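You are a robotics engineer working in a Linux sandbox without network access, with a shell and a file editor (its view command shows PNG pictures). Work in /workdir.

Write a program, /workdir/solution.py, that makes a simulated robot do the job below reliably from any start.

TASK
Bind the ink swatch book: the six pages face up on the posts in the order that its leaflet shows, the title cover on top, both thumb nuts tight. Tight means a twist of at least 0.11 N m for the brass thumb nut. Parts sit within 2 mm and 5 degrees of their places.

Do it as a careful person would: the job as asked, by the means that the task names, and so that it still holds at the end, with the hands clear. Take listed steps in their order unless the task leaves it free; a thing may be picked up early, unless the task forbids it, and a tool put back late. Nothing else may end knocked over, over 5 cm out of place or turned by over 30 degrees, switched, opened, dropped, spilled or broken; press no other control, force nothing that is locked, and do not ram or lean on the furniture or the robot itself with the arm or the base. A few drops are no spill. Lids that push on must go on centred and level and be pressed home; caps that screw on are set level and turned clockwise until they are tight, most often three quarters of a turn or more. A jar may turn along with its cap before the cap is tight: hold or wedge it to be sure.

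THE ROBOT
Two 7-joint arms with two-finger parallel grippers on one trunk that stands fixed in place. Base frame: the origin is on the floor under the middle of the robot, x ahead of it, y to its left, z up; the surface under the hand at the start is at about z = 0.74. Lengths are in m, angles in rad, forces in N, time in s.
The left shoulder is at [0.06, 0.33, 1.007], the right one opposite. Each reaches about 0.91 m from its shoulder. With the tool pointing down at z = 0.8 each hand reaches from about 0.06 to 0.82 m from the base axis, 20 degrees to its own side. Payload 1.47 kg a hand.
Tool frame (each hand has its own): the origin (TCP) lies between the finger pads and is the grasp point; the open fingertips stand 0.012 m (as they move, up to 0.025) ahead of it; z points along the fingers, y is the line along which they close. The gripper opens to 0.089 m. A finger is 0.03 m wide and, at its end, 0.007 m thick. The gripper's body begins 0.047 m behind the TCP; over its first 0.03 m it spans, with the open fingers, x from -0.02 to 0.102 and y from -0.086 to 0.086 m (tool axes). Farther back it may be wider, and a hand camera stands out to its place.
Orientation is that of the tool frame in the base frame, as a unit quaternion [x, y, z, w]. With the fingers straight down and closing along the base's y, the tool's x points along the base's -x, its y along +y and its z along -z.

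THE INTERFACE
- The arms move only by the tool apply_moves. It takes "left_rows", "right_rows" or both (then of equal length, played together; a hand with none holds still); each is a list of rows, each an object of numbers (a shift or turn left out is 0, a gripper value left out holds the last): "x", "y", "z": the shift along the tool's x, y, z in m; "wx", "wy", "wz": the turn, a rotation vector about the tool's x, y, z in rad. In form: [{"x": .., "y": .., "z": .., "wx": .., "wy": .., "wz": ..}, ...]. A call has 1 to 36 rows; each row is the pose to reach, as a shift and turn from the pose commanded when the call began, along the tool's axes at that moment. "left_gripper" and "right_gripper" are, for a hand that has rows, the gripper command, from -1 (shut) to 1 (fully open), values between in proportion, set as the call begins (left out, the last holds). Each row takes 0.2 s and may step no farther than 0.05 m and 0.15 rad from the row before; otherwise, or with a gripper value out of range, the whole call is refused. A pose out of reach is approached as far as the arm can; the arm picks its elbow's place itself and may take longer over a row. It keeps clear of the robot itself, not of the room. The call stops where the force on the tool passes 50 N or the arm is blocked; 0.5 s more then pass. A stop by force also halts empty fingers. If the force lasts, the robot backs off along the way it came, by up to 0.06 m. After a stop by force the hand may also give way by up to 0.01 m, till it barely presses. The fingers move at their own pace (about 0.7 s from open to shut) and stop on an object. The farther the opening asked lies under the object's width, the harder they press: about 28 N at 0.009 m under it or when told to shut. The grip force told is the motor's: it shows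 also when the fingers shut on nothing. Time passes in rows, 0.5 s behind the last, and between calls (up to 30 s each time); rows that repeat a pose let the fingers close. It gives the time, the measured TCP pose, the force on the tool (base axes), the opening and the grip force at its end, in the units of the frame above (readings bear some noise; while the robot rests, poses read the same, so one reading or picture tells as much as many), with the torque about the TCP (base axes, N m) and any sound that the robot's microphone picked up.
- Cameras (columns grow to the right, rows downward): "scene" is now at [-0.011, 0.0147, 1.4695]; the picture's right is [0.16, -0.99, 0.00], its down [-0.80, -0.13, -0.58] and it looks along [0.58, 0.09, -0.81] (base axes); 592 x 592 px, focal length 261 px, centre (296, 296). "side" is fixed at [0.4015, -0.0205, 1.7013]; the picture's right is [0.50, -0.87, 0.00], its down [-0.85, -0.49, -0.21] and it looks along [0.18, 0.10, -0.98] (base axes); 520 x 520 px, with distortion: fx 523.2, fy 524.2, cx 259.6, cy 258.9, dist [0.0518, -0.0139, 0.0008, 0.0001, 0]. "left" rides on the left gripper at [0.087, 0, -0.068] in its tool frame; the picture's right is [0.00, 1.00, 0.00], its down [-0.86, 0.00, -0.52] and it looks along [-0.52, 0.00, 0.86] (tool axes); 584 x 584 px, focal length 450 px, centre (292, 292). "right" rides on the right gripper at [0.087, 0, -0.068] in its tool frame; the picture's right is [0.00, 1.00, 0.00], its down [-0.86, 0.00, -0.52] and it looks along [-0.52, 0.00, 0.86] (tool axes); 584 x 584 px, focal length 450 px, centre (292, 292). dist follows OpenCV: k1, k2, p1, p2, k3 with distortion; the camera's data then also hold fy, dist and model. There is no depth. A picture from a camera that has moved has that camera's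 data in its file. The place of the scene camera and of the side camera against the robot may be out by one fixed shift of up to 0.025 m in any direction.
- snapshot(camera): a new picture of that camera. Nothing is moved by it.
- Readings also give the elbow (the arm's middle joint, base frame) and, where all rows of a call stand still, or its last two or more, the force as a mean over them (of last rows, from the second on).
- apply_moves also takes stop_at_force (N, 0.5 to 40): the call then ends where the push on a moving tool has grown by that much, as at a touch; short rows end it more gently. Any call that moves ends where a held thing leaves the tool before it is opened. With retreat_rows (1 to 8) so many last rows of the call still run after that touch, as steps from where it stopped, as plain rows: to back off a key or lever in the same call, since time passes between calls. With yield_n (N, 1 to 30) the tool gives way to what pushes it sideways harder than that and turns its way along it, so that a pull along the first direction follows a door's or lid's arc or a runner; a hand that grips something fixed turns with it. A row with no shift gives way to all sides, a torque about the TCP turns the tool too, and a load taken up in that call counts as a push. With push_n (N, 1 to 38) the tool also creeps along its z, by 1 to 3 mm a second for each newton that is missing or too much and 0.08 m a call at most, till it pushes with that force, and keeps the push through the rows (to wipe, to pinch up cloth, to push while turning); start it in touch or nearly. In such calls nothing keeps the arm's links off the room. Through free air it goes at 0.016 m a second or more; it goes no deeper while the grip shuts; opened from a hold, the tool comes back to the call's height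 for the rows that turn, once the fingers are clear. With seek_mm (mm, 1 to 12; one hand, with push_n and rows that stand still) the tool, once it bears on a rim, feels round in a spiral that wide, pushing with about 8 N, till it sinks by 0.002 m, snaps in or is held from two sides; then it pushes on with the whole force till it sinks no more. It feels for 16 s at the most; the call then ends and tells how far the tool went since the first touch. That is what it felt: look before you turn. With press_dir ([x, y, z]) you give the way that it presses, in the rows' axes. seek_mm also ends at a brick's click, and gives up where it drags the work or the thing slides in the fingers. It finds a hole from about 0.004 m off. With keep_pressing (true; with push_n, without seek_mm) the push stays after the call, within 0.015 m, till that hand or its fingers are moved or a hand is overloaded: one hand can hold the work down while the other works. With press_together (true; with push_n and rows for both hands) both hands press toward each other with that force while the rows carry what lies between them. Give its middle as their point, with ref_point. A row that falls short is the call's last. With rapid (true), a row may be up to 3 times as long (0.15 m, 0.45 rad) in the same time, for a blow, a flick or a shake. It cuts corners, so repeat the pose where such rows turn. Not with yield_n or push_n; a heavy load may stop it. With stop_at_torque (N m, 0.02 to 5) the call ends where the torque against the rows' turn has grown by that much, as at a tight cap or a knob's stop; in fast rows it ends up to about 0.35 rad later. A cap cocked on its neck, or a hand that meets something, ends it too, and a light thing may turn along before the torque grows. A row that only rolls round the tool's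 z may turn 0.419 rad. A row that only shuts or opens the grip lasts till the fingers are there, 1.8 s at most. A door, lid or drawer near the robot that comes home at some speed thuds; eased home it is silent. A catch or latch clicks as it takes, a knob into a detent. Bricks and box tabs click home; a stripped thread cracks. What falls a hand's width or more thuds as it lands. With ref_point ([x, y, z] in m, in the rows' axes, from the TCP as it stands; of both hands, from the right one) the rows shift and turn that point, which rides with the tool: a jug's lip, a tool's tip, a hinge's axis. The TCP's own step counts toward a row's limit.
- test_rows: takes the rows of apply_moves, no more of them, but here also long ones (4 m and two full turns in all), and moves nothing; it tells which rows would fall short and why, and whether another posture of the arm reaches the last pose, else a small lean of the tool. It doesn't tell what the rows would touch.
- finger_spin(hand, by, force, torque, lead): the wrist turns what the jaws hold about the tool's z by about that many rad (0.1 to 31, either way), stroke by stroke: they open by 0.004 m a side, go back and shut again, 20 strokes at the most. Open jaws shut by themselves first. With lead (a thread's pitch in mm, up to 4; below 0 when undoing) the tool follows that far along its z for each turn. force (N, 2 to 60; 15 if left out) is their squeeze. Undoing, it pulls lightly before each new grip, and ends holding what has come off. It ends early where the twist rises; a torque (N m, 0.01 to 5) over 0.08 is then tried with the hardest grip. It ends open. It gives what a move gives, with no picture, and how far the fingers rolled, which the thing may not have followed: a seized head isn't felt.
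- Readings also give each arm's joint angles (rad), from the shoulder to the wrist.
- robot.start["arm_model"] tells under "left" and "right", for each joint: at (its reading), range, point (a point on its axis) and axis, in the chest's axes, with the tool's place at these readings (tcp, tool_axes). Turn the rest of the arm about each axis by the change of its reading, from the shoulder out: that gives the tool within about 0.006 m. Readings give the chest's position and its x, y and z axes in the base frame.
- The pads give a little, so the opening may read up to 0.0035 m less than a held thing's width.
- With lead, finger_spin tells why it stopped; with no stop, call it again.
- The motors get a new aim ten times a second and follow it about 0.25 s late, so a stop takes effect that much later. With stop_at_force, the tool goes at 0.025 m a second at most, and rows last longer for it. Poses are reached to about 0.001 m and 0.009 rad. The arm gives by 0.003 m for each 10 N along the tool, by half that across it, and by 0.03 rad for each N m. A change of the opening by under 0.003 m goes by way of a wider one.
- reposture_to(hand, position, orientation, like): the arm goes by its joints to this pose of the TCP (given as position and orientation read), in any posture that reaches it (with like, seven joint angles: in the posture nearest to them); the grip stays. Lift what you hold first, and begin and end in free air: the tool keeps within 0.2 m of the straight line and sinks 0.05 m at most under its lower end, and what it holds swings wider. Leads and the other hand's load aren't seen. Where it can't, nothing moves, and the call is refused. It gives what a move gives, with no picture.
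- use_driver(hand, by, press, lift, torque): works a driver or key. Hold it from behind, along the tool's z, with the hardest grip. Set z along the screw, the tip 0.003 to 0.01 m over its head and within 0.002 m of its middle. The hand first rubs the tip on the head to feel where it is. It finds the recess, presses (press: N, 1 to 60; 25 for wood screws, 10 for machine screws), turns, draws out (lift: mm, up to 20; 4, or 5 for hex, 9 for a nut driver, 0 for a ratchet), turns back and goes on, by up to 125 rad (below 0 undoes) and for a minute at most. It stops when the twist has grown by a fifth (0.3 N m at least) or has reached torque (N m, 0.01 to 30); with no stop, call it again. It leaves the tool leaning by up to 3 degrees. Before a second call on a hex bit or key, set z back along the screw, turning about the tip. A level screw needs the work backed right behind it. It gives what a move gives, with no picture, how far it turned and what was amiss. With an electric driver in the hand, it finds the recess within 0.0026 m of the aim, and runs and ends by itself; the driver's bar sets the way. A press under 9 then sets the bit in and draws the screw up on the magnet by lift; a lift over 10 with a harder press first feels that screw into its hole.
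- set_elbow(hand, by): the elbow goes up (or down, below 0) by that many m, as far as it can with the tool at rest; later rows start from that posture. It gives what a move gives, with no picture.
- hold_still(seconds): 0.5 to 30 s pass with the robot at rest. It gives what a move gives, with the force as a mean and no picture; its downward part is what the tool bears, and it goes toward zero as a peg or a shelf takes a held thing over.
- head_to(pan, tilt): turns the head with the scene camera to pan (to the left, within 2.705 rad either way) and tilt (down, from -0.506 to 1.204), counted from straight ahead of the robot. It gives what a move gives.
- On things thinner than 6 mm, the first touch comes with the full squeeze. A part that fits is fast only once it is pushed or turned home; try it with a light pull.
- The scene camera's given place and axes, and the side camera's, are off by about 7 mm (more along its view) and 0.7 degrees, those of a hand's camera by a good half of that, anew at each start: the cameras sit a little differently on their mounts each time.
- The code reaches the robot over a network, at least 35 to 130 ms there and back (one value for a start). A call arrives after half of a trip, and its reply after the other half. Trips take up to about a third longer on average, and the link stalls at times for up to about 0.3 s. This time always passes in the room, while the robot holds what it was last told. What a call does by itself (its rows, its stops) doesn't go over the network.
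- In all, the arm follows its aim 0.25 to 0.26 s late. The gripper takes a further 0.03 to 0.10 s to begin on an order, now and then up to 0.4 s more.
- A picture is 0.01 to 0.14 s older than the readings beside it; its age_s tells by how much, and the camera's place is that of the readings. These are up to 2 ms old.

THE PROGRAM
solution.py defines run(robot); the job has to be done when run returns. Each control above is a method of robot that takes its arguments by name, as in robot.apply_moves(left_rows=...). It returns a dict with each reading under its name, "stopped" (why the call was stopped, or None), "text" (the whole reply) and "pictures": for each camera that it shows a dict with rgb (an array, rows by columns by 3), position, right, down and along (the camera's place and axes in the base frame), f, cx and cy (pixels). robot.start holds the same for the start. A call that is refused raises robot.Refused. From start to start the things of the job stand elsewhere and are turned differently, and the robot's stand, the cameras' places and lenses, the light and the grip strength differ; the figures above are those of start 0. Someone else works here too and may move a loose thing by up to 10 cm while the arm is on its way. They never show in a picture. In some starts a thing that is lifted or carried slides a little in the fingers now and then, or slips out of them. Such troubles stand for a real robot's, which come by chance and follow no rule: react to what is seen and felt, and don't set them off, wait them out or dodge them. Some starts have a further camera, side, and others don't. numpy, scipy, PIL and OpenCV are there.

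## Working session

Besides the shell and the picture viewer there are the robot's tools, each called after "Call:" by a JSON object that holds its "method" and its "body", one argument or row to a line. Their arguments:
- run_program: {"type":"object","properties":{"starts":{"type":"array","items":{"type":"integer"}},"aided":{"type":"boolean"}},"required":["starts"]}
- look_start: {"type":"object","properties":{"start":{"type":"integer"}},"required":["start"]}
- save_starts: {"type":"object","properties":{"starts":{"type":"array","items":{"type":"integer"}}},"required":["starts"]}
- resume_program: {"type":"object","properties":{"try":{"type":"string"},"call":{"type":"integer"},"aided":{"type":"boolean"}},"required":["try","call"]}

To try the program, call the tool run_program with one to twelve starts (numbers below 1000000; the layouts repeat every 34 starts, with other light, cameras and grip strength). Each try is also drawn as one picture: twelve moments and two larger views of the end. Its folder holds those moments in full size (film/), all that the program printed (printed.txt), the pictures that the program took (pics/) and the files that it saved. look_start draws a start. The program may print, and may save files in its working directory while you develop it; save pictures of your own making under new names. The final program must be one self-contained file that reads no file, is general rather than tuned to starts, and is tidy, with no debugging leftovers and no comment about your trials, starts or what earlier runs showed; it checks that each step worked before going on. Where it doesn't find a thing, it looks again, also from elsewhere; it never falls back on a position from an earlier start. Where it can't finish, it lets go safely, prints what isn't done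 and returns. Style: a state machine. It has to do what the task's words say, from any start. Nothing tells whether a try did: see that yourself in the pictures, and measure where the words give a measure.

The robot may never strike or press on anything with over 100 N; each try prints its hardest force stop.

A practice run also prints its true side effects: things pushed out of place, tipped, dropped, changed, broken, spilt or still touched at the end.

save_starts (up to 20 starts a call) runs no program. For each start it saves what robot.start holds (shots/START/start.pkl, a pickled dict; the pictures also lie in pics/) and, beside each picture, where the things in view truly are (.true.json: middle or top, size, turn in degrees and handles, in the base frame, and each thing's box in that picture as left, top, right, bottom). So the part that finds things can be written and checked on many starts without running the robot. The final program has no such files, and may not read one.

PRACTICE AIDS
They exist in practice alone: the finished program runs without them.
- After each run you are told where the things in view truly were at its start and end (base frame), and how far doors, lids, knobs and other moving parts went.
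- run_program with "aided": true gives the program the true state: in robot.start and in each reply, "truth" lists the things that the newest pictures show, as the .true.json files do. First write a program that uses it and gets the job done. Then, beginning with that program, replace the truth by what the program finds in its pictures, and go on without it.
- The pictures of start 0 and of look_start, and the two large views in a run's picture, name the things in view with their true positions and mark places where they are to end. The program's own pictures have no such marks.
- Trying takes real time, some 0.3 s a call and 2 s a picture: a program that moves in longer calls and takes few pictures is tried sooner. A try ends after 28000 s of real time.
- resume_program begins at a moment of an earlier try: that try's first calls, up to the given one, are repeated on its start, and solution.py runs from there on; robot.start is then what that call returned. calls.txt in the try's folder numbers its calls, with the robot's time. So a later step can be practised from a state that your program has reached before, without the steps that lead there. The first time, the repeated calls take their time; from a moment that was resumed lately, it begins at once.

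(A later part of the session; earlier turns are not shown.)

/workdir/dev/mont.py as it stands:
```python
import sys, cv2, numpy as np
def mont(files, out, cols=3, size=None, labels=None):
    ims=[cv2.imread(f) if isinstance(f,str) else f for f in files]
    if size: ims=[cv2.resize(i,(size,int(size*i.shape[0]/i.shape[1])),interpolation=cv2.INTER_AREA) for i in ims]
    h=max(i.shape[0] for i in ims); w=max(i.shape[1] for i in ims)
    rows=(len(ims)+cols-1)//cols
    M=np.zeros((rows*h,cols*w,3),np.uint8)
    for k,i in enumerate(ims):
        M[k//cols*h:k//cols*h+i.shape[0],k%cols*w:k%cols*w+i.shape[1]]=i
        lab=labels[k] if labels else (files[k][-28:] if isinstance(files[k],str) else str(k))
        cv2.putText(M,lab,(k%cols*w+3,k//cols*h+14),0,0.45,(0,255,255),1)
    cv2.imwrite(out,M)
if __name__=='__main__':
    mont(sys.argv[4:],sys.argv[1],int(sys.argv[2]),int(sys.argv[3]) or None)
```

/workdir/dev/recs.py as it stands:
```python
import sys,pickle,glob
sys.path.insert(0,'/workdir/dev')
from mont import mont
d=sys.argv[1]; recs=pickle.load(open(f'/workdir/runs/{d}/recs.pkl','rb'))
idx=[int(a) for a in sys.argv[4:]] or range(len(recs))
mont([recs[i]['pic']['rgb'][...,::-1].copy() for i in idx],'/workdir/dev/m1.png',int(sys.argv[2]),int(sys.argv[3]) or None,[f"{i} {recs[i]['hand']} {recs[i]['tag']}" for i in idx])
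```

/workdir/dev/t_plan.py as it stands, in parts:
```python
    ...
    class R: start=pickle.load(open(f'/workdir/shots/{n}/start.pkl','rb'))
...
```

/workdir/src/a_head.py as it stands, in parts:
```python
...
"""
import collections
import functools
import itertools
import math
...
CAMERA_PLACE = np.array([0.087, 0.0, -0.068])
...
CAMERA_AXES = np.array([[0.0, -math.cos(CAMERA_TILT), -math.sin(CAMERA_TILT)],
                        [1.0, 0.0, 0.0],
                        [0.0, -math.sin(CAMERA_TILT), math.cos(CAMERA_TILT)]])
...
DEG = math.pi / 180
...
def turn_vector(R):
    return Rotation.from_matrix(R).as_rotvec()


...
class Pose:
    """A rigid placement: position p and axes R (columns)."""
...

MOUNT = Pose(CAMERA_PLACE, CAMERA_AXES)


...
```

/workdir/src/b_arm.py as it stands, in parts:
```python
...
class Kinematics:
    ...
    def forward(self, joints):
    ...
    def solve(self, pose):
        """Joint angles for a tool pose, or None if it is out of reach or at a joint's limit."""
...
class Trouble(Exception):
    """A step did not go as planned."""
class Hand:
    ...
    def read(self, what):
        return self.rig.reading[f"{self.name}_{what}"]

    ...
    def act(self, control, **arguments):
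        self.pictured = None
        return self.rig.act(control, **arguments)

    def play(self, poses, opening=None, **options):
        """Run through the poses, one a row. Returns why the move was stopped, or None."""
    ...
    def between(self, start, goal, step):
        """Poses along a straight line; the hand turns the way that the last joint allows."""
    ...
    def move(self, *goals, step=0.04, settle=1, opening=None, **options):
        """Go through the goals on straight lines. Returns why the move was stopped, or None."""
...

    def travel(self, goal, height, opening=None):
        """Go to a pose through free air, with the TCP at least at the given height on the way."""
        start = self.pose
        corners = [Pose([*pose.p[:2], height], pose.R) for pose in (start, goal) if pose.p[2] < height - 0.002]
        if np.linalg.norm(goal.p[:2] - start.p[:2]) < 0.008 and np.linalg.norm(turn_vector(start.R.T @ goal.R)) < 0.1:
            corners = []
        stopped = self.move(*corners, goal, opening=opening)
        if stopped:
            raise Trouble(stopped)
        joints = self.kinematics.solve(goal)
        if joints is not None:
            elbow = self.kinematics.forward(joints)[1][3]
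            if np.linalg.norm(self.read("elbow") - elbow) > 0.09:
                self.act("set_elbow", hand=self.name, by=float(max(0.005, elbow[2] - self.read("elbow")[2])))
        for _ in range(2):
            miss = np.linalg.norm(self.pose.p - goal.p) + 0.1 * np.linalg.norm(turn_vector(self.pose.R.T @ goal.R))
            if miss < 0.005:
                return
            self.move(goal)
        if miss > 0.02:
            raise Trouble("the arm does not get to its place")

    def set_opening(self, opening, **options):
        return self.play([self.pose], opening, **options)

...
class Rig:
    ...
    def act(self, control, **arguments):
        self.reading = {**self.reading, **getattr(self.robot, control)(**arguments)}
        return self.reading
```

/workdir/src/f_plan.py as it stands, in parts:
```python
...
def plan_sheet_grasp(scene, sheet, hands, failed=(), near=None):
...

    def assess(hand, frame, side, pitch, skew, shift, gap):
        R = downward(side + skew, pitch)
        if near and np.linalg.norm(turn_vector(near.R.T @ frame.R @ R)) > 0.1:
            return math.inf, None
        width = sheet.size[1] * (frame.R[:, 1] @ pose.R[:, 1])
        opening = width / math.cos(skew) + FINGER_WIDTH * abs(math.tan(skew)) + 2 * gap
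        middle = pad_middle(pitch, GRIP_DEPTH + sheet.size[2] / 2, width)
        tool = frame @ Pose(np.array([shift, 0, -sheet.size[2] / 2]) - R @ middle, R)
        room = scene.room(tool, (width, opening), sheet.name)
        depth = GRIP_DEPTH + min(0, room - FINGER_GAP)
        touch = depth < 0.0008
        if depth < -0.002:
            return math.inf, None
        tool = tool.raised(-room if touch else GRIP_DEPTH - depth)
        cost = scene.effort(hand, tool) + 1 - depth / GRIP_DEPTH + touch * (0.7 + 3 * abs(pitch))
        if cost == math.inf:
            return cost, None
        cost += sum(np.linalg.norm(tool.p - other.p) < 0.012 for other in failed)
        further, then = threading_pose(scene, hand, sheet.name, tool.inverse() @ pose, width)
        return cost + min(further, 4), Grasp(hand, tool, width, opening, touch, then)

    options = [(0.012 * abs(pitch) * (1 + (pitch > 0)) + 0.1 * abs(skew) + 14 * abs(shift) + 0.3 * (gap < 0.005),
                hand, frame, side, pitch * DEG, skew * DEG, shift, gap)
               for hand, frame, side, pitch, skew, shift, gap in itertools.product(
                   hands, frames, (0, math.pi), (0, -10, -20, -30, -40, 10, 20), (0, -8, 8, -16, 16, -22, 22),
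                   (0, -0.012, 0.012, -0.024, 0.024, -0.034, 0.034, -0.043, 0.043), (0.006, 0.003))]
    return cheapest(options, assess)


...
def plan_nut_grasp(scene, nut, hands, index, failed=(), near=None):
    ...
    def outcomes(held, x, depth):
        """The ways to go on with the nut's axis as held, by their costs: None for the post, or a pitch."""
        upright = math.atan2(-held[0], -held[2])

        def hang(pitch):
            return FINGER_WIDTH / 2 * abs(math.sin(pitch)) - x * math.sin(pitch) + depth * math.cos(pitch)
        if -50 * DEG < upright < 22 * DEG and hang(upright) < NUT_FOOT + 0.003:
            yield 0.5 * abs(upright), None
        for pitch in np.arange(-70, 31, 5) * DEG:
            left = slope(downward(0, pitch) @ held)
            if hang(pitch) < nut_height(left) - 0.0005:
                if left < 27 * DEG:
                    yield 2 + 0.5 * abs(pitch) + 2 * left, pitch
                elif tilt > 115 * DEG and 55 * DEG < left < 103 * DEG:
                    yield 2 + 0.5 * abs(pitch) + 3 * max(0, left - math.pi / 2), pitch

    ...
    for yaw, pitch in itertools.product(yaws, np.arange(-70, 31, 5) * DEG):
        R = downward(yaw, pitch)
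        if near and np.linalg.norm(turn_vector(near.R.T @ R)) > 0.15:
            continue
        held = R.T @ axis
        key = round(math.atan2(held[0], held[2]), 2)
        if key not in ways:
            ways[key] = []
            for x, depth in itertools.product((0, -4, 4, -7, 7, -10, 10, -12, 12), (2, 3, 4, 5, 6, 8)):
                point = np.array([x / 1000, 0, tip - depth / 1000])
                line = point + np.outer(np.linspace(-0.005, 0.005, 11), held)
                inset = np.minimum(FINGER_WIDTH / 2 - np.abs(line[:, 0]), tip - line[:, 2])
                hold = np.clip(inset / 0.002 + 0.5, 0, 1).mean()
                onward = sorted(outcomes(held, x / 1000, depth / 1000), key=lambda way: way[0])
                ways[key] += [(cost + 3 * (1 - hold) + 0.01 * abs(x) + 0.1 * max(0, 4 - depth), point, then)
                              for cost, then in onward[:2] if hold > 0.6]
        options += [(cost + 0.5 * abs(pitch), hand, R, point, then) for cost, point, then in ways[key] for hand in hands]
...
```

View /workdir/start0/pics/000_scene.png

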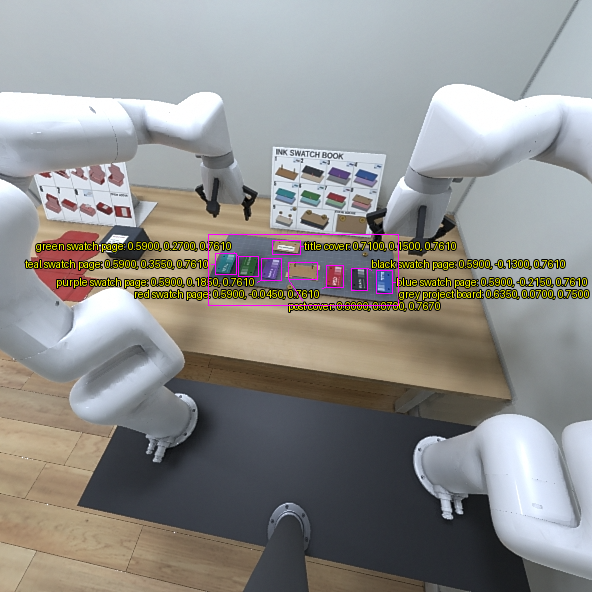

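```bash
cd /workdir; cat dev/ex5.py dev/ex6.py dev/lib2.py; ls runs/008_start34 runs/010_start37; cat runs/008_start34/printed.txt | cut -c1-600 | tail -40
```

```text
def extra(r): print('   >>',' | '.join(l for l in r['text'].split('\n') if not l.startswith(('left_','right_','time','chest','head'))))
def stack(b,park,names,top,things):
    C=np.array(things['post']['centre'][:2]); prev=None
    for name in names:
      for attempt in range(3):
        t=things[name]; h='left' if t['centre'][1]>C[1] else 'right'
        if prev and prev!=h: b.go(prev,*park[prev],quiet=True)
        prev=h
        for k in range(2):
            yaw=t['yaw']; w=t['size'][1]; th=0.0024 if name!='title' else 0.003
            hy=min((yaw,yaw+180),key=lambda a:abs(wrap(D(a-(180 if name!='title' else 100))))); R=down(D(hy)); xy=np.array(t['centre'][:2])
            b.go(h,[*xy,0.82],R,grip=(w+0.008)/0.0445-1,hold=1,quiet=True); b.snap(h,'over '+name); b.tell(name)
            t2=b.truth(name)[0]
            if t2['centre']==t['centre']: break
            t=t2; print('MOVED')
        b.go(h,[*xy,0.795],R,quiet=True)
        z=0.7535+tip(w)
        r=b.go(h,[*xy,z],R,step=0.001,hold=1,stop_at_force=2.5)
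        if r['stopped']:
            z=b.pose(h)[0][2]+tip(w)-tip(w+0.008)
            b.go(h,[*xy,z],R,hold=1)
        b.grip(h,w-0.012); b.snap(h,'grasped '+name); b.tell(name)
        if b.go(h,[*xy,0.818],R,step=0.02,quiet=True)['stopped']: 
            b.snap(h,'lost'); things[name]=b.truth(name)[0]; continue
        R2=down(D(hy-90-yaw))
        if b.go(h,[*C,0.818],R2,quiet=True)['stopped']:
            b.snap(h,'lost'); things[name]=b.truth(name)[0]; continue
        b.go(h,[*C,z+0.782+0.005-t['centre'][2]],R2,hold=2); b.snap(h,'held '+name); b.tell(name)
        t2=b.truth(name)[0]; C2=b.pose(h)[0][:2]+C-t2['centre'][:2]
        b.go(h,[*C2,top+0.001+tip(w)],R2,step=0.003,stop_at_force=4,hold=1)
        b.grip(h,w+0.012)
        b.go(h,[*C,0.83],R2,step=0.02,hold=1,quiet=True); b.snap(h,'done '+name); b.tell(name)
        top+=th
        break
    b.go(h,*park[h],quiet=True)
def run(robot):
    b = Bot2(robot)
    park={'left':([0.42,0.40,0.93],down(D(180))),'right':([0.42,-0.30,0.93],down(D(180)))}
    b.snap('side')
    things={t['name'].split()[0]:t for t in b.r.snapshot(camera='side')['truth']}
    b.truth=lambda n: [t for t in b.tr if n in t['name']]
    call=b.call
    def c2(name,**k):
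        r=call(name,**k)
        if r.get('truth'): b.tr=r['truth']
        return r
    b.call=c2
    stack(b,park,'blue teal green red title'.split(),0.7598,things)
def extra(r): print('   >>',' | '.join(l for l in r['text'].split('\n') if not l.startswith(('left_','right_','time','chest','head'))))
def campose(p):
    R=np.c_[p['right'],p['down'],p['along']]@MOUNT_R.T; return p['position']-R@MOUNT_P,R
def run(robot):
    b = Bot(robot); h='right'
    def tell(n):
        for t in b.r.snapshot(camera=h)['truth']:
            if n in t['name']: print('   truth',{k:v for k,v in t.items() if k not in('box','size')})
    b.repo('left',[0.42,0.40,0.93],down(D(180)))
    R=down(D(180))
    b.repo(h,[0.59,-0.045,0.85],R)
    t0,R0=campose(b.snap(h)); r0=b.pose(h)[0]
    for d,n,hold in (([0,0,0],1,0),([0.0005,0,0],1,0),([0.001,0,0],1,1),([0,0.001,0],1,0),([0,-0.002,0],1,0),([0,0,0.005],1,0),([0,0,0.01],5,0),([0,0,0.01],1,0),([0,0,0],1,0),([0,0,0.01],10,0),([0,0,-0.01],1,3)):
        rows=[dict(zip('xyz',np.array(d)*k/n)) for k in range(1,n+1)]; rows+=rows[-1:]*hold
        b.call('apply_moves',right_rows=rows); t,R1=campose(b.snap(h)); r=b.pose(h)[0]
        print('cmd',d,n,hold,'cam',np.round(1000*R0.T@(t-t0),2),'read',np.round(1000*R0.T@(r-r0),2),'rot',np.round(1000*Rot.from_matrix(R0.T@R1).as_rotvec(),1)); t0,R0,r0=t,R1,r
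    R=down(D(177)); w=0.052
    b.go(h,[0.59,-0.045,0.80],R,grip=0.066/0.0445-1,hold=1,quiet=True)
    b.go(h,[0.59,-0.045,0.7535+tip(w)],R,step=0.01,hold=1); b.grip(h,0.04)
    b.go(h,[0.59,-0.045,0.80],R,quiet=True); R=down(D(180))
    b.go(h,[0.44,-0.045,0.80],R,quiet=True)
    b.go(h,[0.44,-0.045,0.7415+tip(w)],R,step=0.01,hold=1); b.grip(h,0.06); tell('red')
    for up,pre in ((0.0015,0.060),(0.0005,0.060),(-0.0005,0.060),(0.0025,0.060)):
        b.go(h,[0.44,-0.045,0.77],R,grip=pre/0.0445-1,hold=1,quiet=True)
        b.go(h,[0.44,-0.045,0.755],R,step=0.001,stop_at_force=2.5)
        p=b.pose(h)[0]
        b.go(h,p+[0,0,up],R); b.grip(h,0.04)
        b.go(h,p+[0,0,0.008],R,step=0.004); tell('red')
        b.go(h,p+[0,0,0.002],R,quiet=True); b.grip(h,0.06)
    b.go(h,[0.44,-0.045,0.82],R,grip=0.034/0.0445-1,quiet=True)
    R=down(D(90)); N=np.array([0.515,0.103])
    b.go(h,[*N,0.83],R,hold=1); b.snap(h); 
    b.go(h,[*N,0.754+tip(0.02)],R,step=0.01,hold=1); b.grip(h,0.011); b.snap(h)
    b.go(h,[*N,0.83],R,step=0.01,quiet=True); P=np.array([0.617,0.102])
    b.go(h,[*P,0.83],R,hold=1); b.go(h,[*P,0.814],R,hold=1); b.snap(h); tell('nut')
    r=b.go(h,[*P,0.80],R,step=0.001,stop_at_force=3); b.snap(h); tell('nut')
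    for k in range(3):
        r=b.call('finger_spin',hand=h,by=12.0,force=15,torque=0.15,lead=0.8); b.show('spin',h); extra(r); print(b.dt, r.keys()); b.snap(h); tell('nut')
    b.go(h,[*P,0.85],R,grip=0)
    b.snap(h); tell('nut')
MOUNT_R=np.array([[0,-0.8557,-0.5174],[1,0,0],[0,-0.5174,0.8557]]); MOUNT_P=np.array([0.087,0,-0.068])
def tip(w): return float(np.interp(w,[0,0.02,0.035,0.052,0.07,0.089],[0.0244,0.0253,0.0246,0.0228,0.0186,0.0123]))
class Bot2(Bot):
    def __init__(s,robot):
        super().__init__(robot); s.cmd={h:Bot.pose(s,h) for h in('left','right')}
    def rows(s, h, p, R, step=0.04, turn=0.14):
        p0, R0 = s.cmd[h]
        d = R0.T @ (np.array(p) - p0); w = Rot.from_matrix(R0.T @ R).as_rotvec()
        n = max(1, math.ceil(np.linalg.norm(d) / step), math.ceil(np.linalg.norm(w) / turn))
        return [dict(zip(('x', 'y', 'z', 'wx', 'wy', 'wz'), map(float, np.r_[d, w] * k / n))) for k in range(1, n + 1)]
    def go(s,h,p,R=None,**k):
        if R is None: R=s.cmd[h][1]
        r=super().go(h,p,R,**k)
        s.cmd[h]=(np.array(p,float),R) if not r['stopped'] and 'push_n' not in k else s.pose(h)
        if r['stopped']: print('   STOP',r['time'],r['stopped'])
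        return r
    def repo(s,h,p,R):
        r=super().repo(h,p,R); s.cmd[h]=(np.array(p,float),R); return r
    def snap(s,cam,tag=None):
        p=super().snap(cam,tag)
        if cam in s.cmd:
            R=np.c_[p['right'],p['down'],p['along']]@MOUNT_R.T; t=p['position']-R@MOUNT_P
            print(f'   snap {s.n} cam-cmd',np.round(1000*(t-s.cmd[cam][0]),1),np.round(1000*Rot.from_matrix(R@s.cmd[cam][1].T).as_rotvec(),1),'read-cam',np.round(1000*(s.pose(cam)[0]-t),1))
        return p
    def tell(s,*names):
        for n in names:
            for t in s.truth(n): print('   truth',{k:v for k,v in t.items() if k not in('box','size')})
runs/008_start34:
calls.txt
film
film.png
pics
printed.txt
snap_001.pkl
snap_002.pkl
snap_003.pkl
snap_004.pkl
snap_005.pkl
snap_006.pkl
snap_007.pkl
snap_008.pkl
snap_009.pkl
snap_010.pkl
snap_011.pkl
snap_012.pkl
snap_013.pkl
snap_014.pkl
snap_015.pkl
snap_016.pkl
snap_017.pkl
snap_018.pkl
snap_019.pkl
snap_020.pkl
solution.py

runs/010_start37:
calls.txt
film
film.png
pics
printed.txt
recs.pkl
solution.py
go right t=51.0 p=[ 0.4397 -0.0441  0.761 ] err=[-0.3  0.9  6. ] rot=[-0. -2.  2.] F=[-0.1, 0.5, 0.7] T=[-0.04, -0.04, 0.0] o=0.06 gf=0.0 q=[ 0.6   0.37  0.04  2.22 -0.03  0.55  0.67] stop=stopped in row 11 (right hand): the force on the tool changed by as much as was asked; the commanded pose now lies on the row's line, as far along as the tool got
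go right t=51.8 p=[ 0.4398 -0.044   0.7609] err=[0.1 0.1 0.4] rot=[ 0.  0. -6.] F=[-0.1, -0.1, 2.9] T=[0.03, -0.01, -0.01] o=0.06 gf=0.0 q=[ 0.6   0.38  0.04  2.22 -0.03  0.55  0.66] stop=None
grip right t=53.0 p=[ 0.4403 -0.0438  0.7625]  F=[0.6, -1.0, 3.4] T=[-0.03, 0.04, -0.01] o=0.0519 gf=20.9 q=[ 0.6   0.37  0.04  2.22 -0.03  0.55  0.66] stop=None
go right t=54.0 p=[ 0.4396 -0.0442  0.7664] err=[-0.1 -0.1 -2.6] rot=[0. 2. 4.] F=[0.5, 0.1, -0.6] T=[-0.03, -0.01, 0.0] o=0.0519 gf=21.1 q=[ 0.6   0.36  0.04  2.23 -0.03  0.56  0.67] stop=None
   truth {'name': 'red swatch page', 'centre': [0.438, -0.044, 0.745], 'yaw': 0.0, 'tilt': 0, 'foot_top_z': [0.744, 0.746]}
grip right t=55.9 p=[ 0.4391 -0.0441  0.7627]  F=[-0.5, -0.1, -0.5] T=[0.0, 0.02, 0.0] o=0.06 gf=0.0 q=[ 0.6   0.37  0.04  2.23 -0.03  0.55  0.66] stop=None
go right t=60.1 p=[ 0.439  -0.045   0.7611] err=[-1.   0.   6.1] rot=[0. 2. 4.] F=[-0.2, -0.3, 1.7] T=[-0.01, 0.01, 0.03] o=0.06 gf=0.1 q=[ 0.6   0.37  0.04  2.23 -0.03  0.54  0.67] stop=stopped in row 13 (right hand): the force on the tool changed by as much as was asked; the commanded pose now lies on the row's line, as far along as the tool got
go right t=60.9 p=[ 0.4402 -0.0449  0.7637] err=[1.2 0.1 0.1] rot=[-0. -6. -6.] F=[-0.9, -0.4, -0.6] T=[-0.02, -0.01, -0.03] o=0.06 gf=0.0 q=[ 0.59  0.37  0.05  2.22 -0.03  0.56  0.65] stop=None
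grip right t=61.9 p=[ 0.441  -0.0441  0.7665]  F=[0.2, -0.5, 5.0] T=[0.01, -0.02, 0.0] o=0.0398 gf=0.2 q=[ 0.6   0.36  0.05  2.22 -0.03  0.56  0.65] stop=None
go right t=62.7 p=[ 0.438  -0.0459  0.7668] err=[-1.  -0.9 -2.3] rot=[-0. -2.  4.] F=[-0.3, 0.4, -0.5] T=[0.02, 0.02, 0.02] o=0.0398 gf=0.0 q=[ 0.6   0.35  0.04  2.23 -0.03  0.56  0.66] stop=None
   truth {'name': 'red swatch page', 'centre': [0.437, -0.045, 0.741], 'yaw': 0.0, 'tilt': 0, 'foot_top_z': [0.74, 0.743]}
grip right t=65.2 p=[ 0.4402 -0.0448  0.7662]  F=[-0.9, -0.2, -1.2] T=[0.01, -0.02, 0.0] o=0.0601 gf=0.0 q=[ 0.6   0.36  0.04  2.22 -0.03  0.56  0.66] stop=None
go right t=69.4 p=[0.5162 0.1024 0.8314] err=[ 1.2 -0.6  1.4] rot=[-3.  0. -3.] F=[0.4, 0.5, 0.3] T=[-0.01, -0.03, 0.03] o=0.0337 gf=0.0 q=[ 0.88  0.68 -0.17  1.48  0.13  0.99  2.25] stop=None
go right t=71.5 p=[0.5168 0.1036 0.778 ] err=[ 1.8  0.6 -1.3] rot=[ 4. -1.  6.] F=[-0.5, -0.2, 0.5] T=[0.01, -0.02, -0.01] o=0.0337 gf=0.1 q=[ 0.88  0.76 -0.16  1.5   0.14  0.88  2.26] stop=None
grip right t=72.7 p=[0.5168 0.1036 0.7781]  F=[-0.3, 0.3, -0.1] T=[0.02, 0.01, 0.02] o=0.0193 gf=16.6 q=[ 0.88  0.76 -0.16  1.5   0.14  0.88  2.26] stop=None
go right t=76.0 p=[0.617  0.1002 0.8308] err=[ 0.  -1.8  0.8] rot=[-1.  1. -3.] F=[0.0, -1.1, -0.2] T=[0.02, -0.03, -0.02] o=0.0193 gf=17.3 q=[ 0.73  1.04 -0.16  0.85  0.14  1.26  2.17] stop=None
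go right t=77.0 p=[0.6171 0.1023 0.8143] err=[0.1 0.3 0.3] rot=[1. 1. 7.] F=[-0.9, 0.6, 0.4] T=[-0.02, -0.02, 0.0] o=0.0193 gf=17.0 q=[ 0.74  1.06 -0.16  0.86  0.15  1.23  2.18] stop=None
   truth {'name': 'brass thumb nut', 'centre': [0.617, 0.103, 0.794], 'yaw': 54.0, 'tilt': 1, 'foot_top_z': [0.788, 0.799]}
   truth {'name': 'brass thumb nut', 'centre': [0.716, -0.152, 0.757], 'yaw': 66.0, 'tilt': 0, 'foot_top_z': [0.752, 0.763]}
go right t=80.4 p=[0.6164 0.1026 0.8036] err=[-0.6  0.6  3.6] rot=[ 1. -1. -1.] F=[0.2, -1.4, 0.0] T=[-0.03, -0.01, 0.01] o=0.0193 gf=17.8 q=[ 0.74  1.07 -0.16  0.88  0.15  1.2   2.17] stop=stopped in row 13 (right hand): the force on the tool changed by as much as was asked; the commanded pose now lies on the row's line, as far along as the tool got
   truth {'name': 'brass thumb nut', 'centre': [0.617, 0.103, 0.783], 'yaw': 55.0, 'tilt': 0, 'foot_top_z': [0.777, 0.789]}
   truth {'name': 'brass thumb nut', 'centre': [0.716, -0.152, 0.757], 'yaw': 66.0, 'tilt': 0, 'foot_top_z': [0.752, 0.763]}
spin right t=127.3 p=[0.6163 0.1014 0.8026]  F=[0.6, -0.1, 0.1] T=[0.0, -0.03, -0.01] o=0.031 gf=0.0 q=[ 0.71  1.05 -0.1   0.91  0.1   1.18  1.62] stop=None
   >> fingers rolled: 12.008 | strokes: 5
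56.97241401672363 dict_keys(['stopped', 'text', 'time', 'left_position', 'left_orientation', 'left_ft_force', 'left_mean force', 'left_wrist_torque', 'left_opening', 'left_grip_force', 'left_joint angles', 'left_elbow', 'right_position', 'right_orientation', 'right_ft_force', 'right_mean force', 'right_wrist_torque', 'right_opening', 'right_grip_force', 'right_joint angles', 'right_elbow', 'chest position', 'chest axes', 'head pan, tilt', 'fingers rolled', 'strokes', 'truth', 'pictures'])
   truth {'name': 'brass thumb nut', 'centre': [0.616, 0.102, 0.781], 'yaw': 88.0, 'tilt': 0, 'foot_top_z': [0.776, 0.787]}
   truth {'name': 'brass thumb nut', 'centre': [0.716, -0.152, 0.757], 'yaw': 66.0, 'tilt': 0, 'foot_top_z': [0.752, 0.763]}
spin right t=174.2 p=[0.6174 0.1018 0.8027]  F=[0.0, 0.2, 0.6] T=[-0.03, 0.0, 0.02] o=0.031 gf=0.0 q=[ 0.67  1.06 -0.03  0.88  0.02  1.19  1.09] stop=None
   >> fingers rolled: 12.008 | strokes: 5
57.47560143470764 dict_keys(['stopped', 'text', 'time', 'left_position', 'left_orientation', 'left_ft_force', 'left_mean force', 'left_wrist_torque', 'left_opening', 'left_grip_force', 'left_joint angles', 'left_elbow', 'right_position', 'right_orientation', 'right_ft_force', 'right_mean force', 'right_wrist_torque', 'right_opening', 'right_grip_force', 'right_joint angles', 'right_elbow', 'chest position', 'chest axes', 'head pan, tilt', 'fingers rolled', 'strokes', 'truth', 'pictures'])
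   truth {'name': 'brass thumb nut', 'centre': [0.617, 0.102, 0.78], 'yaw': 122.0, 'tilt': 0, 'foot_top_z': [0.774, 0.785]}
   truth {'name': 'brass thumb nut', 'centre': [0.716, -0.152, 0.757], 'yaw': 66.0, 'tilt': 0, 'foot_top_z': [0.752, 0.763]}
spin right t=221.7 p=[0.6174 0.1022 0.8027]  F=[0.2, 0.4, 1.1] T=[0.01, 0.0, 0.01] o=0.031 gf=0.1 q=[ 0.64  1.08  0.06  0.86 -0.07  1.21  0.57] stop=None
   >> fingers rolled: 12.008 | strokes: 6
58.70408821105957 dict_keys(['stopped', 'text', 'time', 'left_position', 'left_orientation', 'left_ft_force', 'left_mean force', 'left_wrist_torque', 'left_opening', 'left_grip_force', 'left_joint angles', 'left_elbow', 'right_position', 'right_orientation', 'right_ft_force', 'right_mean force', 'right_wrist_torque', 'right_opening', 'right_grip_force', 'right_joint angles', 'right_elbow', 'chest position', 'chest axes', 'head pan, tilt', 'fingers rolled', 'strokes', 'truth', 'pictures'])
   truth {'name': 'brass thumb nut', 'centre': [0.617, 0.102, 0.778], 'yaw': 155.0, 'tilt': 0, 'foot_top_z': [0.773, 0.784]}
   truth {'name': 'brass thumb nut', 'centre': [0.716, -0.152, 0.757], 'yaw': 66.0, 'tilt': 0, 'foot_top_z': [0.752, 0.763]}
go right t=225.2 p=[0.6166 0.1016 0.85  ] err=[-0.4 -0.4  0. ] rot=[ 3. -0. -3.] F=[-0.2, -0.2, -0.1] T=[0.02, 0.0, 0.01] o=0.0447 gf=0.1 q=[ 0.75  1.03 -0.2   0.83  0.18  1.3   2.16] stop=None
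   truth {'name': 'brass thumb nut', 'centre': [0.617, 0.102, 0.778], 'yaw': 155.0, 'tilt': 0, 'foot_top_z': [0.773, 0.784]}
   truth {'name': 'brass thumb nut', 'centre': [0.716, -0.152, 0.757], 'yaw': 66.0, 'tilt': 0, 'foot_top_z': [0.752, 0.763]}
```

```bash
cd /workdir; python3 dev/recs.py 009_start18 4 440 0 1 2 3 4 8 9 10 11 12 13 17; cat runs/008_start34/calls.txt | cut -c1-200 | tail -30; cat shots/0/pics/000_right.true.json | head -c 1500
```

```text
62 62.7 s apply_moves
63 62.8 s snapshot
64 63.6 s apply_moves
65 65.2 s apply_moves
66 66.2 s apply_moves
67 69.4 s apply_moves
68 69.5 s snapshot
69 71.5 s apply_moves
70 72.7 s apply_moves
71 72.8 s snapshot
72 74.6 s apply_moves
73 76.0 s apply_moves
74 77.0 s apply_moves
75 77.1 s snapshot
76 77.2 s snapshot
77 80.4 s apply_moves
78 80.5 s snapshot
79 80.6 s snapshot
80 127.3 s finger_spin
81 127.4 s snapshot
82 127.5 s snapshot
83 174.2 s finger_spin
84 174.3 s snapshot
85 174.4 s snapshot
86 221.7 s finger_spin
87 221.8 s snapshot
88 222.0 s snapshot
89 225.2 s apply_moves
90 225.3 s snapshot
91 225.4 s snapshot
{"time_s": 0.0, "things": [{"name": "black swatch page", "centre": [0.59, -0.13, 0.761], "size": [0.096, 0.052, 0.002], "yaw": 3.0, "tilt": 0, "foot_top_z": [0.76, 0.762], "box": [293, 265, 350, 351]}, {"name": "purple swatch page", "centre": [0.59, 0.185, 0.761], "size": [0.096, 0.052, 0.002], "yaw": -2.0, "tilt": 0, "foot_top_z": [0.76, 0.762]}, {"name": "blue swatch page", "centre": [0.59, -0.215, 0.761], "size": [0.096, 0.052, 0.002], "yaw": 178.0, "tilt": 0, "foot_top_z": [0.76, 0.762], "box": [205, 266, 262, 351]}, {"name": "teal swatch page", "centre": [0.59, 0.355, 0.761], "size": [0.096, 0.052, 0.002], "yaw": 1.0, "tilt": 0, "foot_top_z": [0.76, 0.762]}, {"name": "green swatch page", "centre":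 [0.59, 0.27, 0.761], "size": [0.096, 0.052, 0.002], "yaw": -178.0, "tilt": 0, "foot_top_z": [0.76, 0.762]}, {"name": "red swatch page", "centre": [0.59, -0.045, 0.761], "size": [0.096, 0.052, 0.002], "yaw": -3.0, "tilt": 0, "foot_top_z": [0.76, 0.762], "box": [376, 265, 447, 351]}, {"name": "title cover", "centre": [0.71, 0.15, 0.761], "size": [0.1, 0.056, 0.003], "yaw": -93.0, "tilt": 0, "foot_top_z": [0.76, 0.763], "box": [521, 378, 584, 419]}, {"name": "brass thumb nut", "centre": [0.515, 0.103, 0.757], "size": [0.02, 0.02, 0.011], "yaw": 52.0, "tilt": 0, "foot_top_z": [0.752, 0.763], "box": [572, 227, 584, 250]}, {"name": "brass thumb nut", "centre": [0.716, -0.152, 0.757], "size": [0.02, 0.02, 0.011], "yaw": 66.0, "tilt": 0, "foot_top_z": [0.752, 0.763], "box": [290, 394, 
```

View /workdir/dev/m1.png

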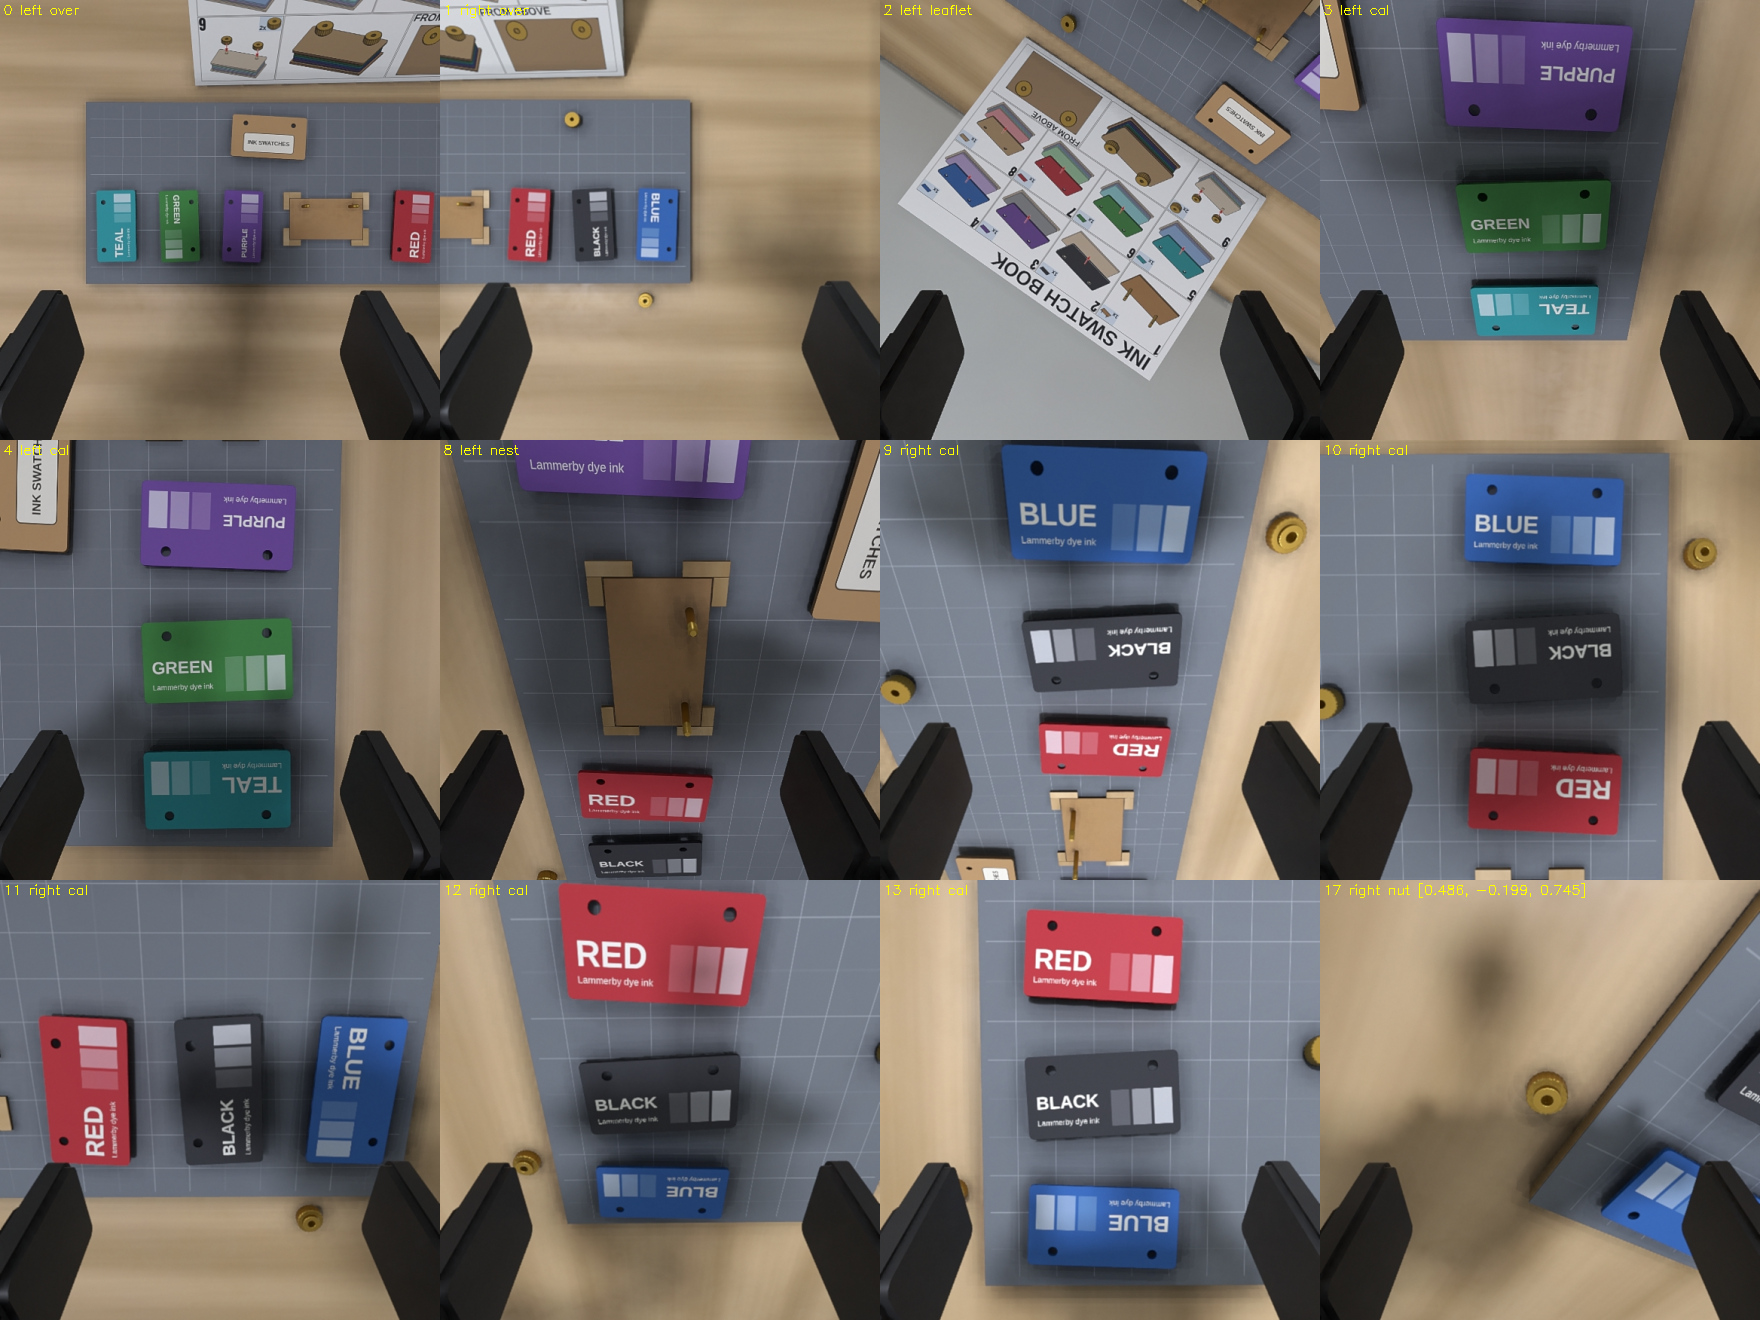

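```bash
cd /workdir; ls runs/010_start37/pics | head -5; cat runs/010_start37/pics/*01*.json | head -c 900; echo
python3 - <<'E'
import re
p='/workdir/src/a_head.py'; s=open(p).read()
s=s.replace("import collections\n","import collections\nimport enum\n")
open(p,'w').write(s)

p='/workdir/src/b_arm.py'; s=open(p).read()
a=s.index("    def travel(self"); b=s.index("    def set_opening")
s=s[:a]+'''    def travel(self, *goals, opening=None):
        """Go through the goals in free air, and make sure that the hand has arrived with its elbow up."""
        goal, stopped = goals[-1], self.move(*goals, opening=opening)
        if stopped:
            raise Trouble(stopped)
        joints = self.kinematics.solve(goal)
        if joints is not None:
            elbow = self.kinematics.forward(joints)[1][3]
            if np.linalg.norm(self.read("elbow") - elbow) > 0.08:
                self.act("set_elbow", hand=self.name, by=float(max(0.005, elbow[2] - self.read("elbow")[2])))
        for _ in range(2):
            if gap(self.pose, goal) < 0.005:
                return
            stopped = self.move(goal)
            if stopped:
                raise Trouble(stopped)
        if gap(self.pose, goal) > 0.02:
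            raise Trouble("the arm does not get to its place")

    def lower(self, goal, force, gently=0.006):
        """Go straight to the goal, the last part slowly, and stop at a touch. Returns why it stopped, or None."""
        start = self.pose
        length = np.linalg.norm(goal.p - start.p)
        brake = Pose(goal.p + (start.p - goal.p) * min(1.0, gently / max(length, 1e-6)), goal.R)
        poses = self.between(start, brake, 0.005) + self.between(brake, goal, max(0.0012, gently / 16))
        return self.play(poses + [goal], stop_at_force=force)

    def holds(self, width):
        return self.read("grip_force") > 5 and abs(self.opening - width) < 0.005

'''+s[b:]
s=s.lstrip('\n'); s='\n\n'+s
open(p,'w').write(s)

p='/workdir/src/a_head.py'; s=open(p).read()
s=s.replace('''MOUNT = Pose(CAMERA_PLACE, CAMERA_AXES)
''','''def gap(a, b):
    """How far apart two poses are, with a turn counted at a lever of 0.1 m."""
    return np.linalg.norm(a.p - b.p) + 0.1 * np.linalg.norm(turn_vector(a.R.T @ b.R))


MOUNT = Pose(CAMERA_PLACE, CAMERA_AXES)


def aim(target, distance, R):
    """The tool pose with these axes whose camera looks at the target from that distance."""
    return Pose(target - R @ (distance * CAMERA_AXES[:, 2] + CAMERA_PLACE), R)
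''')
open(p,'w').write(s)

p='/workdir/src/f_plan.py'; s=open(p).read()
s=s.replace("side, pitch, skew, shift, gap","side, pitch, skew, shift, play").replace("+ 2 * gap","+ 2 * play").replace("(gap < 0.005)","(play < 0.005)").replace("skew * DEG, shift, gap)","skew * DEG, shift, play)")
s=s.replace("(0, -4, 4, -7, 7, -10, 10, -12, 12), (2, 3, 4, 5, 6, 8))","(0, -4, 4, -7, 7, -10, 10, -12, 12, -13), (1.5, 2, 3, 4, 5, 6, 8))")
s=s.replace("55 * DEG < left < 103 * DEG","55 * DEG < left < 106 * DEG")
open(p,'w').write(s)
E
grep -n "gap" src/f_plan.py; cd dev; python3 t_plan.py 18 23 26 28 12 21 31 3 7 10 14 15
```

```text
000_left.json
000_left.png
000_right.json
000_right.png
000_scene.json
{"position": [0.5914, 0.0581, 0.9496], "right": [-1.0, -0.0046, -0.0047], "down": [-0.0064, 0.8571, 0.5151], "along": [0.0017, 0.5152, -0.8571], "f": 449.9, "cx": 292.0, "cy": 292.0, "age_s": 0.025}{"position": [0.5902, 0.1578, 0.9828], "right": [-1.0, 0.0035, -0.0014], "down": [0.0034, 0.9987, 0.0515], "along": [0.0017, 0.0515, -0.9987], "f": 449.9, "cx": 292.0, "cy": 292.0, "age_s": 0.02}{"position": [0.6495, 0.1683, 0.9739], "right": [-0.004, -1.0, -0.0073], "down": [-0.9593, 0.0018, 0.2822], "along": [-0.2822, 0.0082, -0.9593], "f": 449.9, "cx": 292.0, "cy": 292.0, "age_s": 0.022}{"position": [0.5893, 0.2836, 0.9502], "right": [1.0, 0.0013, 0.0035], "down": [-0.0008, -0.854, 0.5204], "along": [0.0036, -0.5204, -0.854], "f": 449.9, "cx": 292.0, "cy": 292.0, "age_s": 0.023}
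18 [0.6  0.07] bla:r y-177 p-0 s0>y90 p-0 | pur:l y178 p-0 s0>y90 p-0 | blu:r y178 p-0 s0>y-90 p-0 | tea:l y-179 p-0 s0>y90 p-0 | gre:l y-178 p-0 s0>y-90 p-0 | red:l y177 p-0 s0>y90 p-0 | tit:l y-93 p-0 s0>y-90 p-0 0.0s
      nut [ 486. -199.  744.] t180 l y135 p-70 [-13.    0.   23.3] rest y60 p15 [0.45 0.14 0.77] cost 0.00 left 95 7.3s
      nut [455. 160. 750.] t90 l y-120 p10 [-10.    0.   21.3] rest y90 p-70 [0.65 0.24 0.78] cost 0.00 left 10 1.7s
23 [0.65 0.07] bla:l y-177 p-20 s4>y90 p-20 | pur:l y178 p-0 s0>y90 p-0 | blu:r y178 p-10 s-0>y-90 p-10 | tea:l y-179 p-0 s0>y90 p-0 | gre:l y-178 p-0 s0>y-90 p-0 | red:l y177 p-0 s0>y90 p-0 | tit:l y87 p-20 s3>y90 p-20 0.2s
      nut [ 537. -196.  744.] t180 l y135 p-70 [-13.   -0.   23.3] rest y60 p15 [0.5  0.14 0.77] cost 0.00 left 95 7.1s
      nut [505. 160. 750.] t90 l y-120 p10 [-10.    0.   21.3] rest y-120 p-70 [0.5  0.15 0.76] cost 0.19 left 10 2.0s
26 [ 0.55 -0.03] bla:r y-177 p-0 s0>y90 p-0 | pur:l y178 p-0 s0>y90 p-0 | blu:r y178 p-0 s0>y-90 p-0 | tea:l y-179 p-0 s0>y90 p-0 | gre:l y-178 p-0 s0>y-90 p-0 | red:l y-3 p-0 s0>y-90 p-0 | tit:l y-93 p-0 s0>y-90 p-0 0.0s
      nut [ 438. -376.  744.] t180 r y75 p-65 [-13.    0.   23.3] rest y60 p15 [ 0.6  -0.2   0.78] cost 0.00 left 100 7.3s
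      nut [ 605. -180.  762.] t90 r y-120 p10 [-10.    0.   21.3] rest y-90 p-70 [ 0.6  -0.2   0.78] cost 0.05 left 10 1.5s
28 [ 0.55 -0.03] bla:r y-177 p-0 s0>y90 p-0 | pur:l y178 p-0 s0>y90 p-0 | blu:r y178 p-0 s0>y-90 p-0 | tea:l y-179 p-0 s0>y90 p-0 | gre:l y-178 p-0 s0>y-90 p-0 | red:l y-3 p-0 s0>y-90 p-0 | tit:l y-93 p-0 s0>y-90 p-0 0.0s
      nut [ 435. -115.  744.] t180 l y135 p-70 [-13.    0.   23.3] rest y30 p15 [0.59 0.11 0.78] cost 0.00 left 95 6.1s
      nut [605. 120. 762.] t90 l y-150 p10 [-10.    0.   21.3] rest y90 p-70 [0.6  0.14 0.78] cost 0.04 left 10 1.5s
12 [ 0.55 -0.03] bla:r y-177 p-0 s0>y90 p-0 | pur:l y178 p-0 s0>y90 p-0 | blu:r y178 p-0 s0>y-90 p-0 | tea:l y-179 p-0 s0>y90 p-0 | gre:l y-178 p-0 s0>y-90 p-0 | red:l y-3 p-0 s0>y-90 p-0 | tit:l y-93 p-0 s0>y-90 p-0 0.0s
      nut [ 451.5 -273.   750. ] t90 r y-0 p15 [-10.    0.   23.3] rest y120 p-70 [ 0.6  -0.16  0.78] cost 0.04 left 5 2.2s
21 [0.6  0.07] bla:r y-177 p-0 s0>y90 p-0 | pur:l y178 p-0 s0>y90 p-0 | blu:r y178 p-0 s0>y-90 p-0 | tea:l y-179 p-0 s0>y90 p-0 | gre:l y-178 p-0 s0>y-90 p-0 | red:l y177 p-0 s0>y90 p-0 | tit:l y-93 p-0 s0>y-90 p-0 0.0s
      nut [497.5 111.  750. ] t90 r y180 p-70 [-7.   0.  23.3] post y135 p20 [0.63 0.03 0.81] cost 0.07 left 0 1.5s
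31 [0.55 0.07] bla:l y3 p-0 s0>y-90 p-0 | pur:l y178 p-0 s0>y90 p-0 | blu:r y178 p-0 s0>y-90 p-0 | tea:l y-179 p-0 s0>y90 p-0 | gre:l y-178 p-0 s0>y-90 p-0 | red:l y177 p-0 s0>y90 p-0 | tit:l y-93 p-0 s0>y-90 p-0 0.0s
      nut [452.5 -18.  750. ] t90 r y-0 p10 [-10.    0.   21.3] rest y120 p-70 [ 0.6  -0.16  0.78] cost 0.03 left 10 1.6s
3 [ 0.6  -0.03] bla:r y-177 p-0 s0>y90 p-0 | pur:l y178 p-0 s0>y90 p-0 | blu:r y178 p-0 s0>y-90 p-0 | tea:l y-179 p-0 s0>y90 p-0 | gre:l y-178 p-0 s0>y-90 p-0 | red:r y177 p-0 s0>y90 p-0 | tit:l y87 p-10 s0>y90 p-10 0.0s
      nut [500.04   9.   749.49] t40 l y-0 p5 [-7.   0.  19.3] post y-165 p-35 [0.61 0.   0.81] cost 0.05 left 0 1.6s
7 [0.7  0.02] bla:r y-177 p10 s-0>y90 p10 | pur:l y178 p-10 s0>y90 p-10 | blu:r y178 p-10 s12>y-90 p-10 | tea:l y-179 p-10 s0>y90 p-10 | gre:l y-178 p10 s0>y-90 p10 | red:l y177 p-20 s4>y90 p-20 | tit:l y109 p-40 s7>y112 p-40 1.3s
      nut [555.  84. 747.] t0 l y180 p-5 [-4.   0.  20.3] post y180 p-5 [0.72 0.05 0.81] cost 0.01 left 0 2.7s
      nut [ 601.04 -287.    749.49] t40 r y180 p-50 [-12.    0.   20.3] post y180 p-10 [ 0.73 -0.01  0.81] cost 0.01 left 0 1.5s
10 [0.6  0.07] bla:r y-177 p-0 s0>y90 p-0 | pur:l y178 p-0 s0>y90 p-0 | blu:r y178 p-0 s0>y-90 p-0 | tea:l y-179 p-0 s0>y90 p-0 | gre:l y-178 p-0 s0>y-90 p-0 | red:l y177 p-0 s0>y90 p-0 | tit:l y-93 p-0 s0>y-90 p-0 0.0s
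      nut [769.96 -30.   749.49] t40 r y180 p-25 [-10.    0.   21.3] rest y120 p-65 [ 0.67 -0.16  0.78] cost 0.00 left 0 2.2s
14 [0.55 0.07] bla:l y3 p-0 s0>y-90 p-0 | pur:l y178 p-0 s0>y90 p-0 | blu:r y178 p-0 s0>y-90 p-0 | tea:l y-179 p-0 s0>y90 p-0 | gre:l y-178 p-0 s0>y-90 p-0 | red:l y177 p-0 s0>y90 p-0 | tit:l y-93 p-0 s0>y-90 p-0 0.0s
      nut [722. 199. 747.] t0 l y165 p-45 [-12.    0.   21.3] post y-165 p-45 [0.56 0.1  0.81] cost 0.07 left 0 5.7s
      nut [719.1  -22.   750.04] t47 r y180 p-25 [-10.    0.   21.3] rest y120 p-70 [ 0.6  -0.16  0.78] cost 0.03 left 2 2.0s
15 [ 0.55 -0.03] bla:r y-177 p-0 s0>y90 p-0 | pur:l y178 p-0 s0>y90 p-0 | blu:r y178 p-0 s0>y-90 p-0 | tea:l y-179 p-0 s0>y90 p-0 | gre:l y-178 p-0 s0>y-90 p-0 | red:l y-3 p-0 s0>y-90 p-0 | tit:l y-93 p-0 s0>y-90 p-0 0.0s
      nut [720.56 -82.   748.89] t22 l y180 p-25 [-7.   0.  20.3] post y-165 p-47 [ 0.56 -0.    0.81] cost 0.07 left 0 1.8s
```

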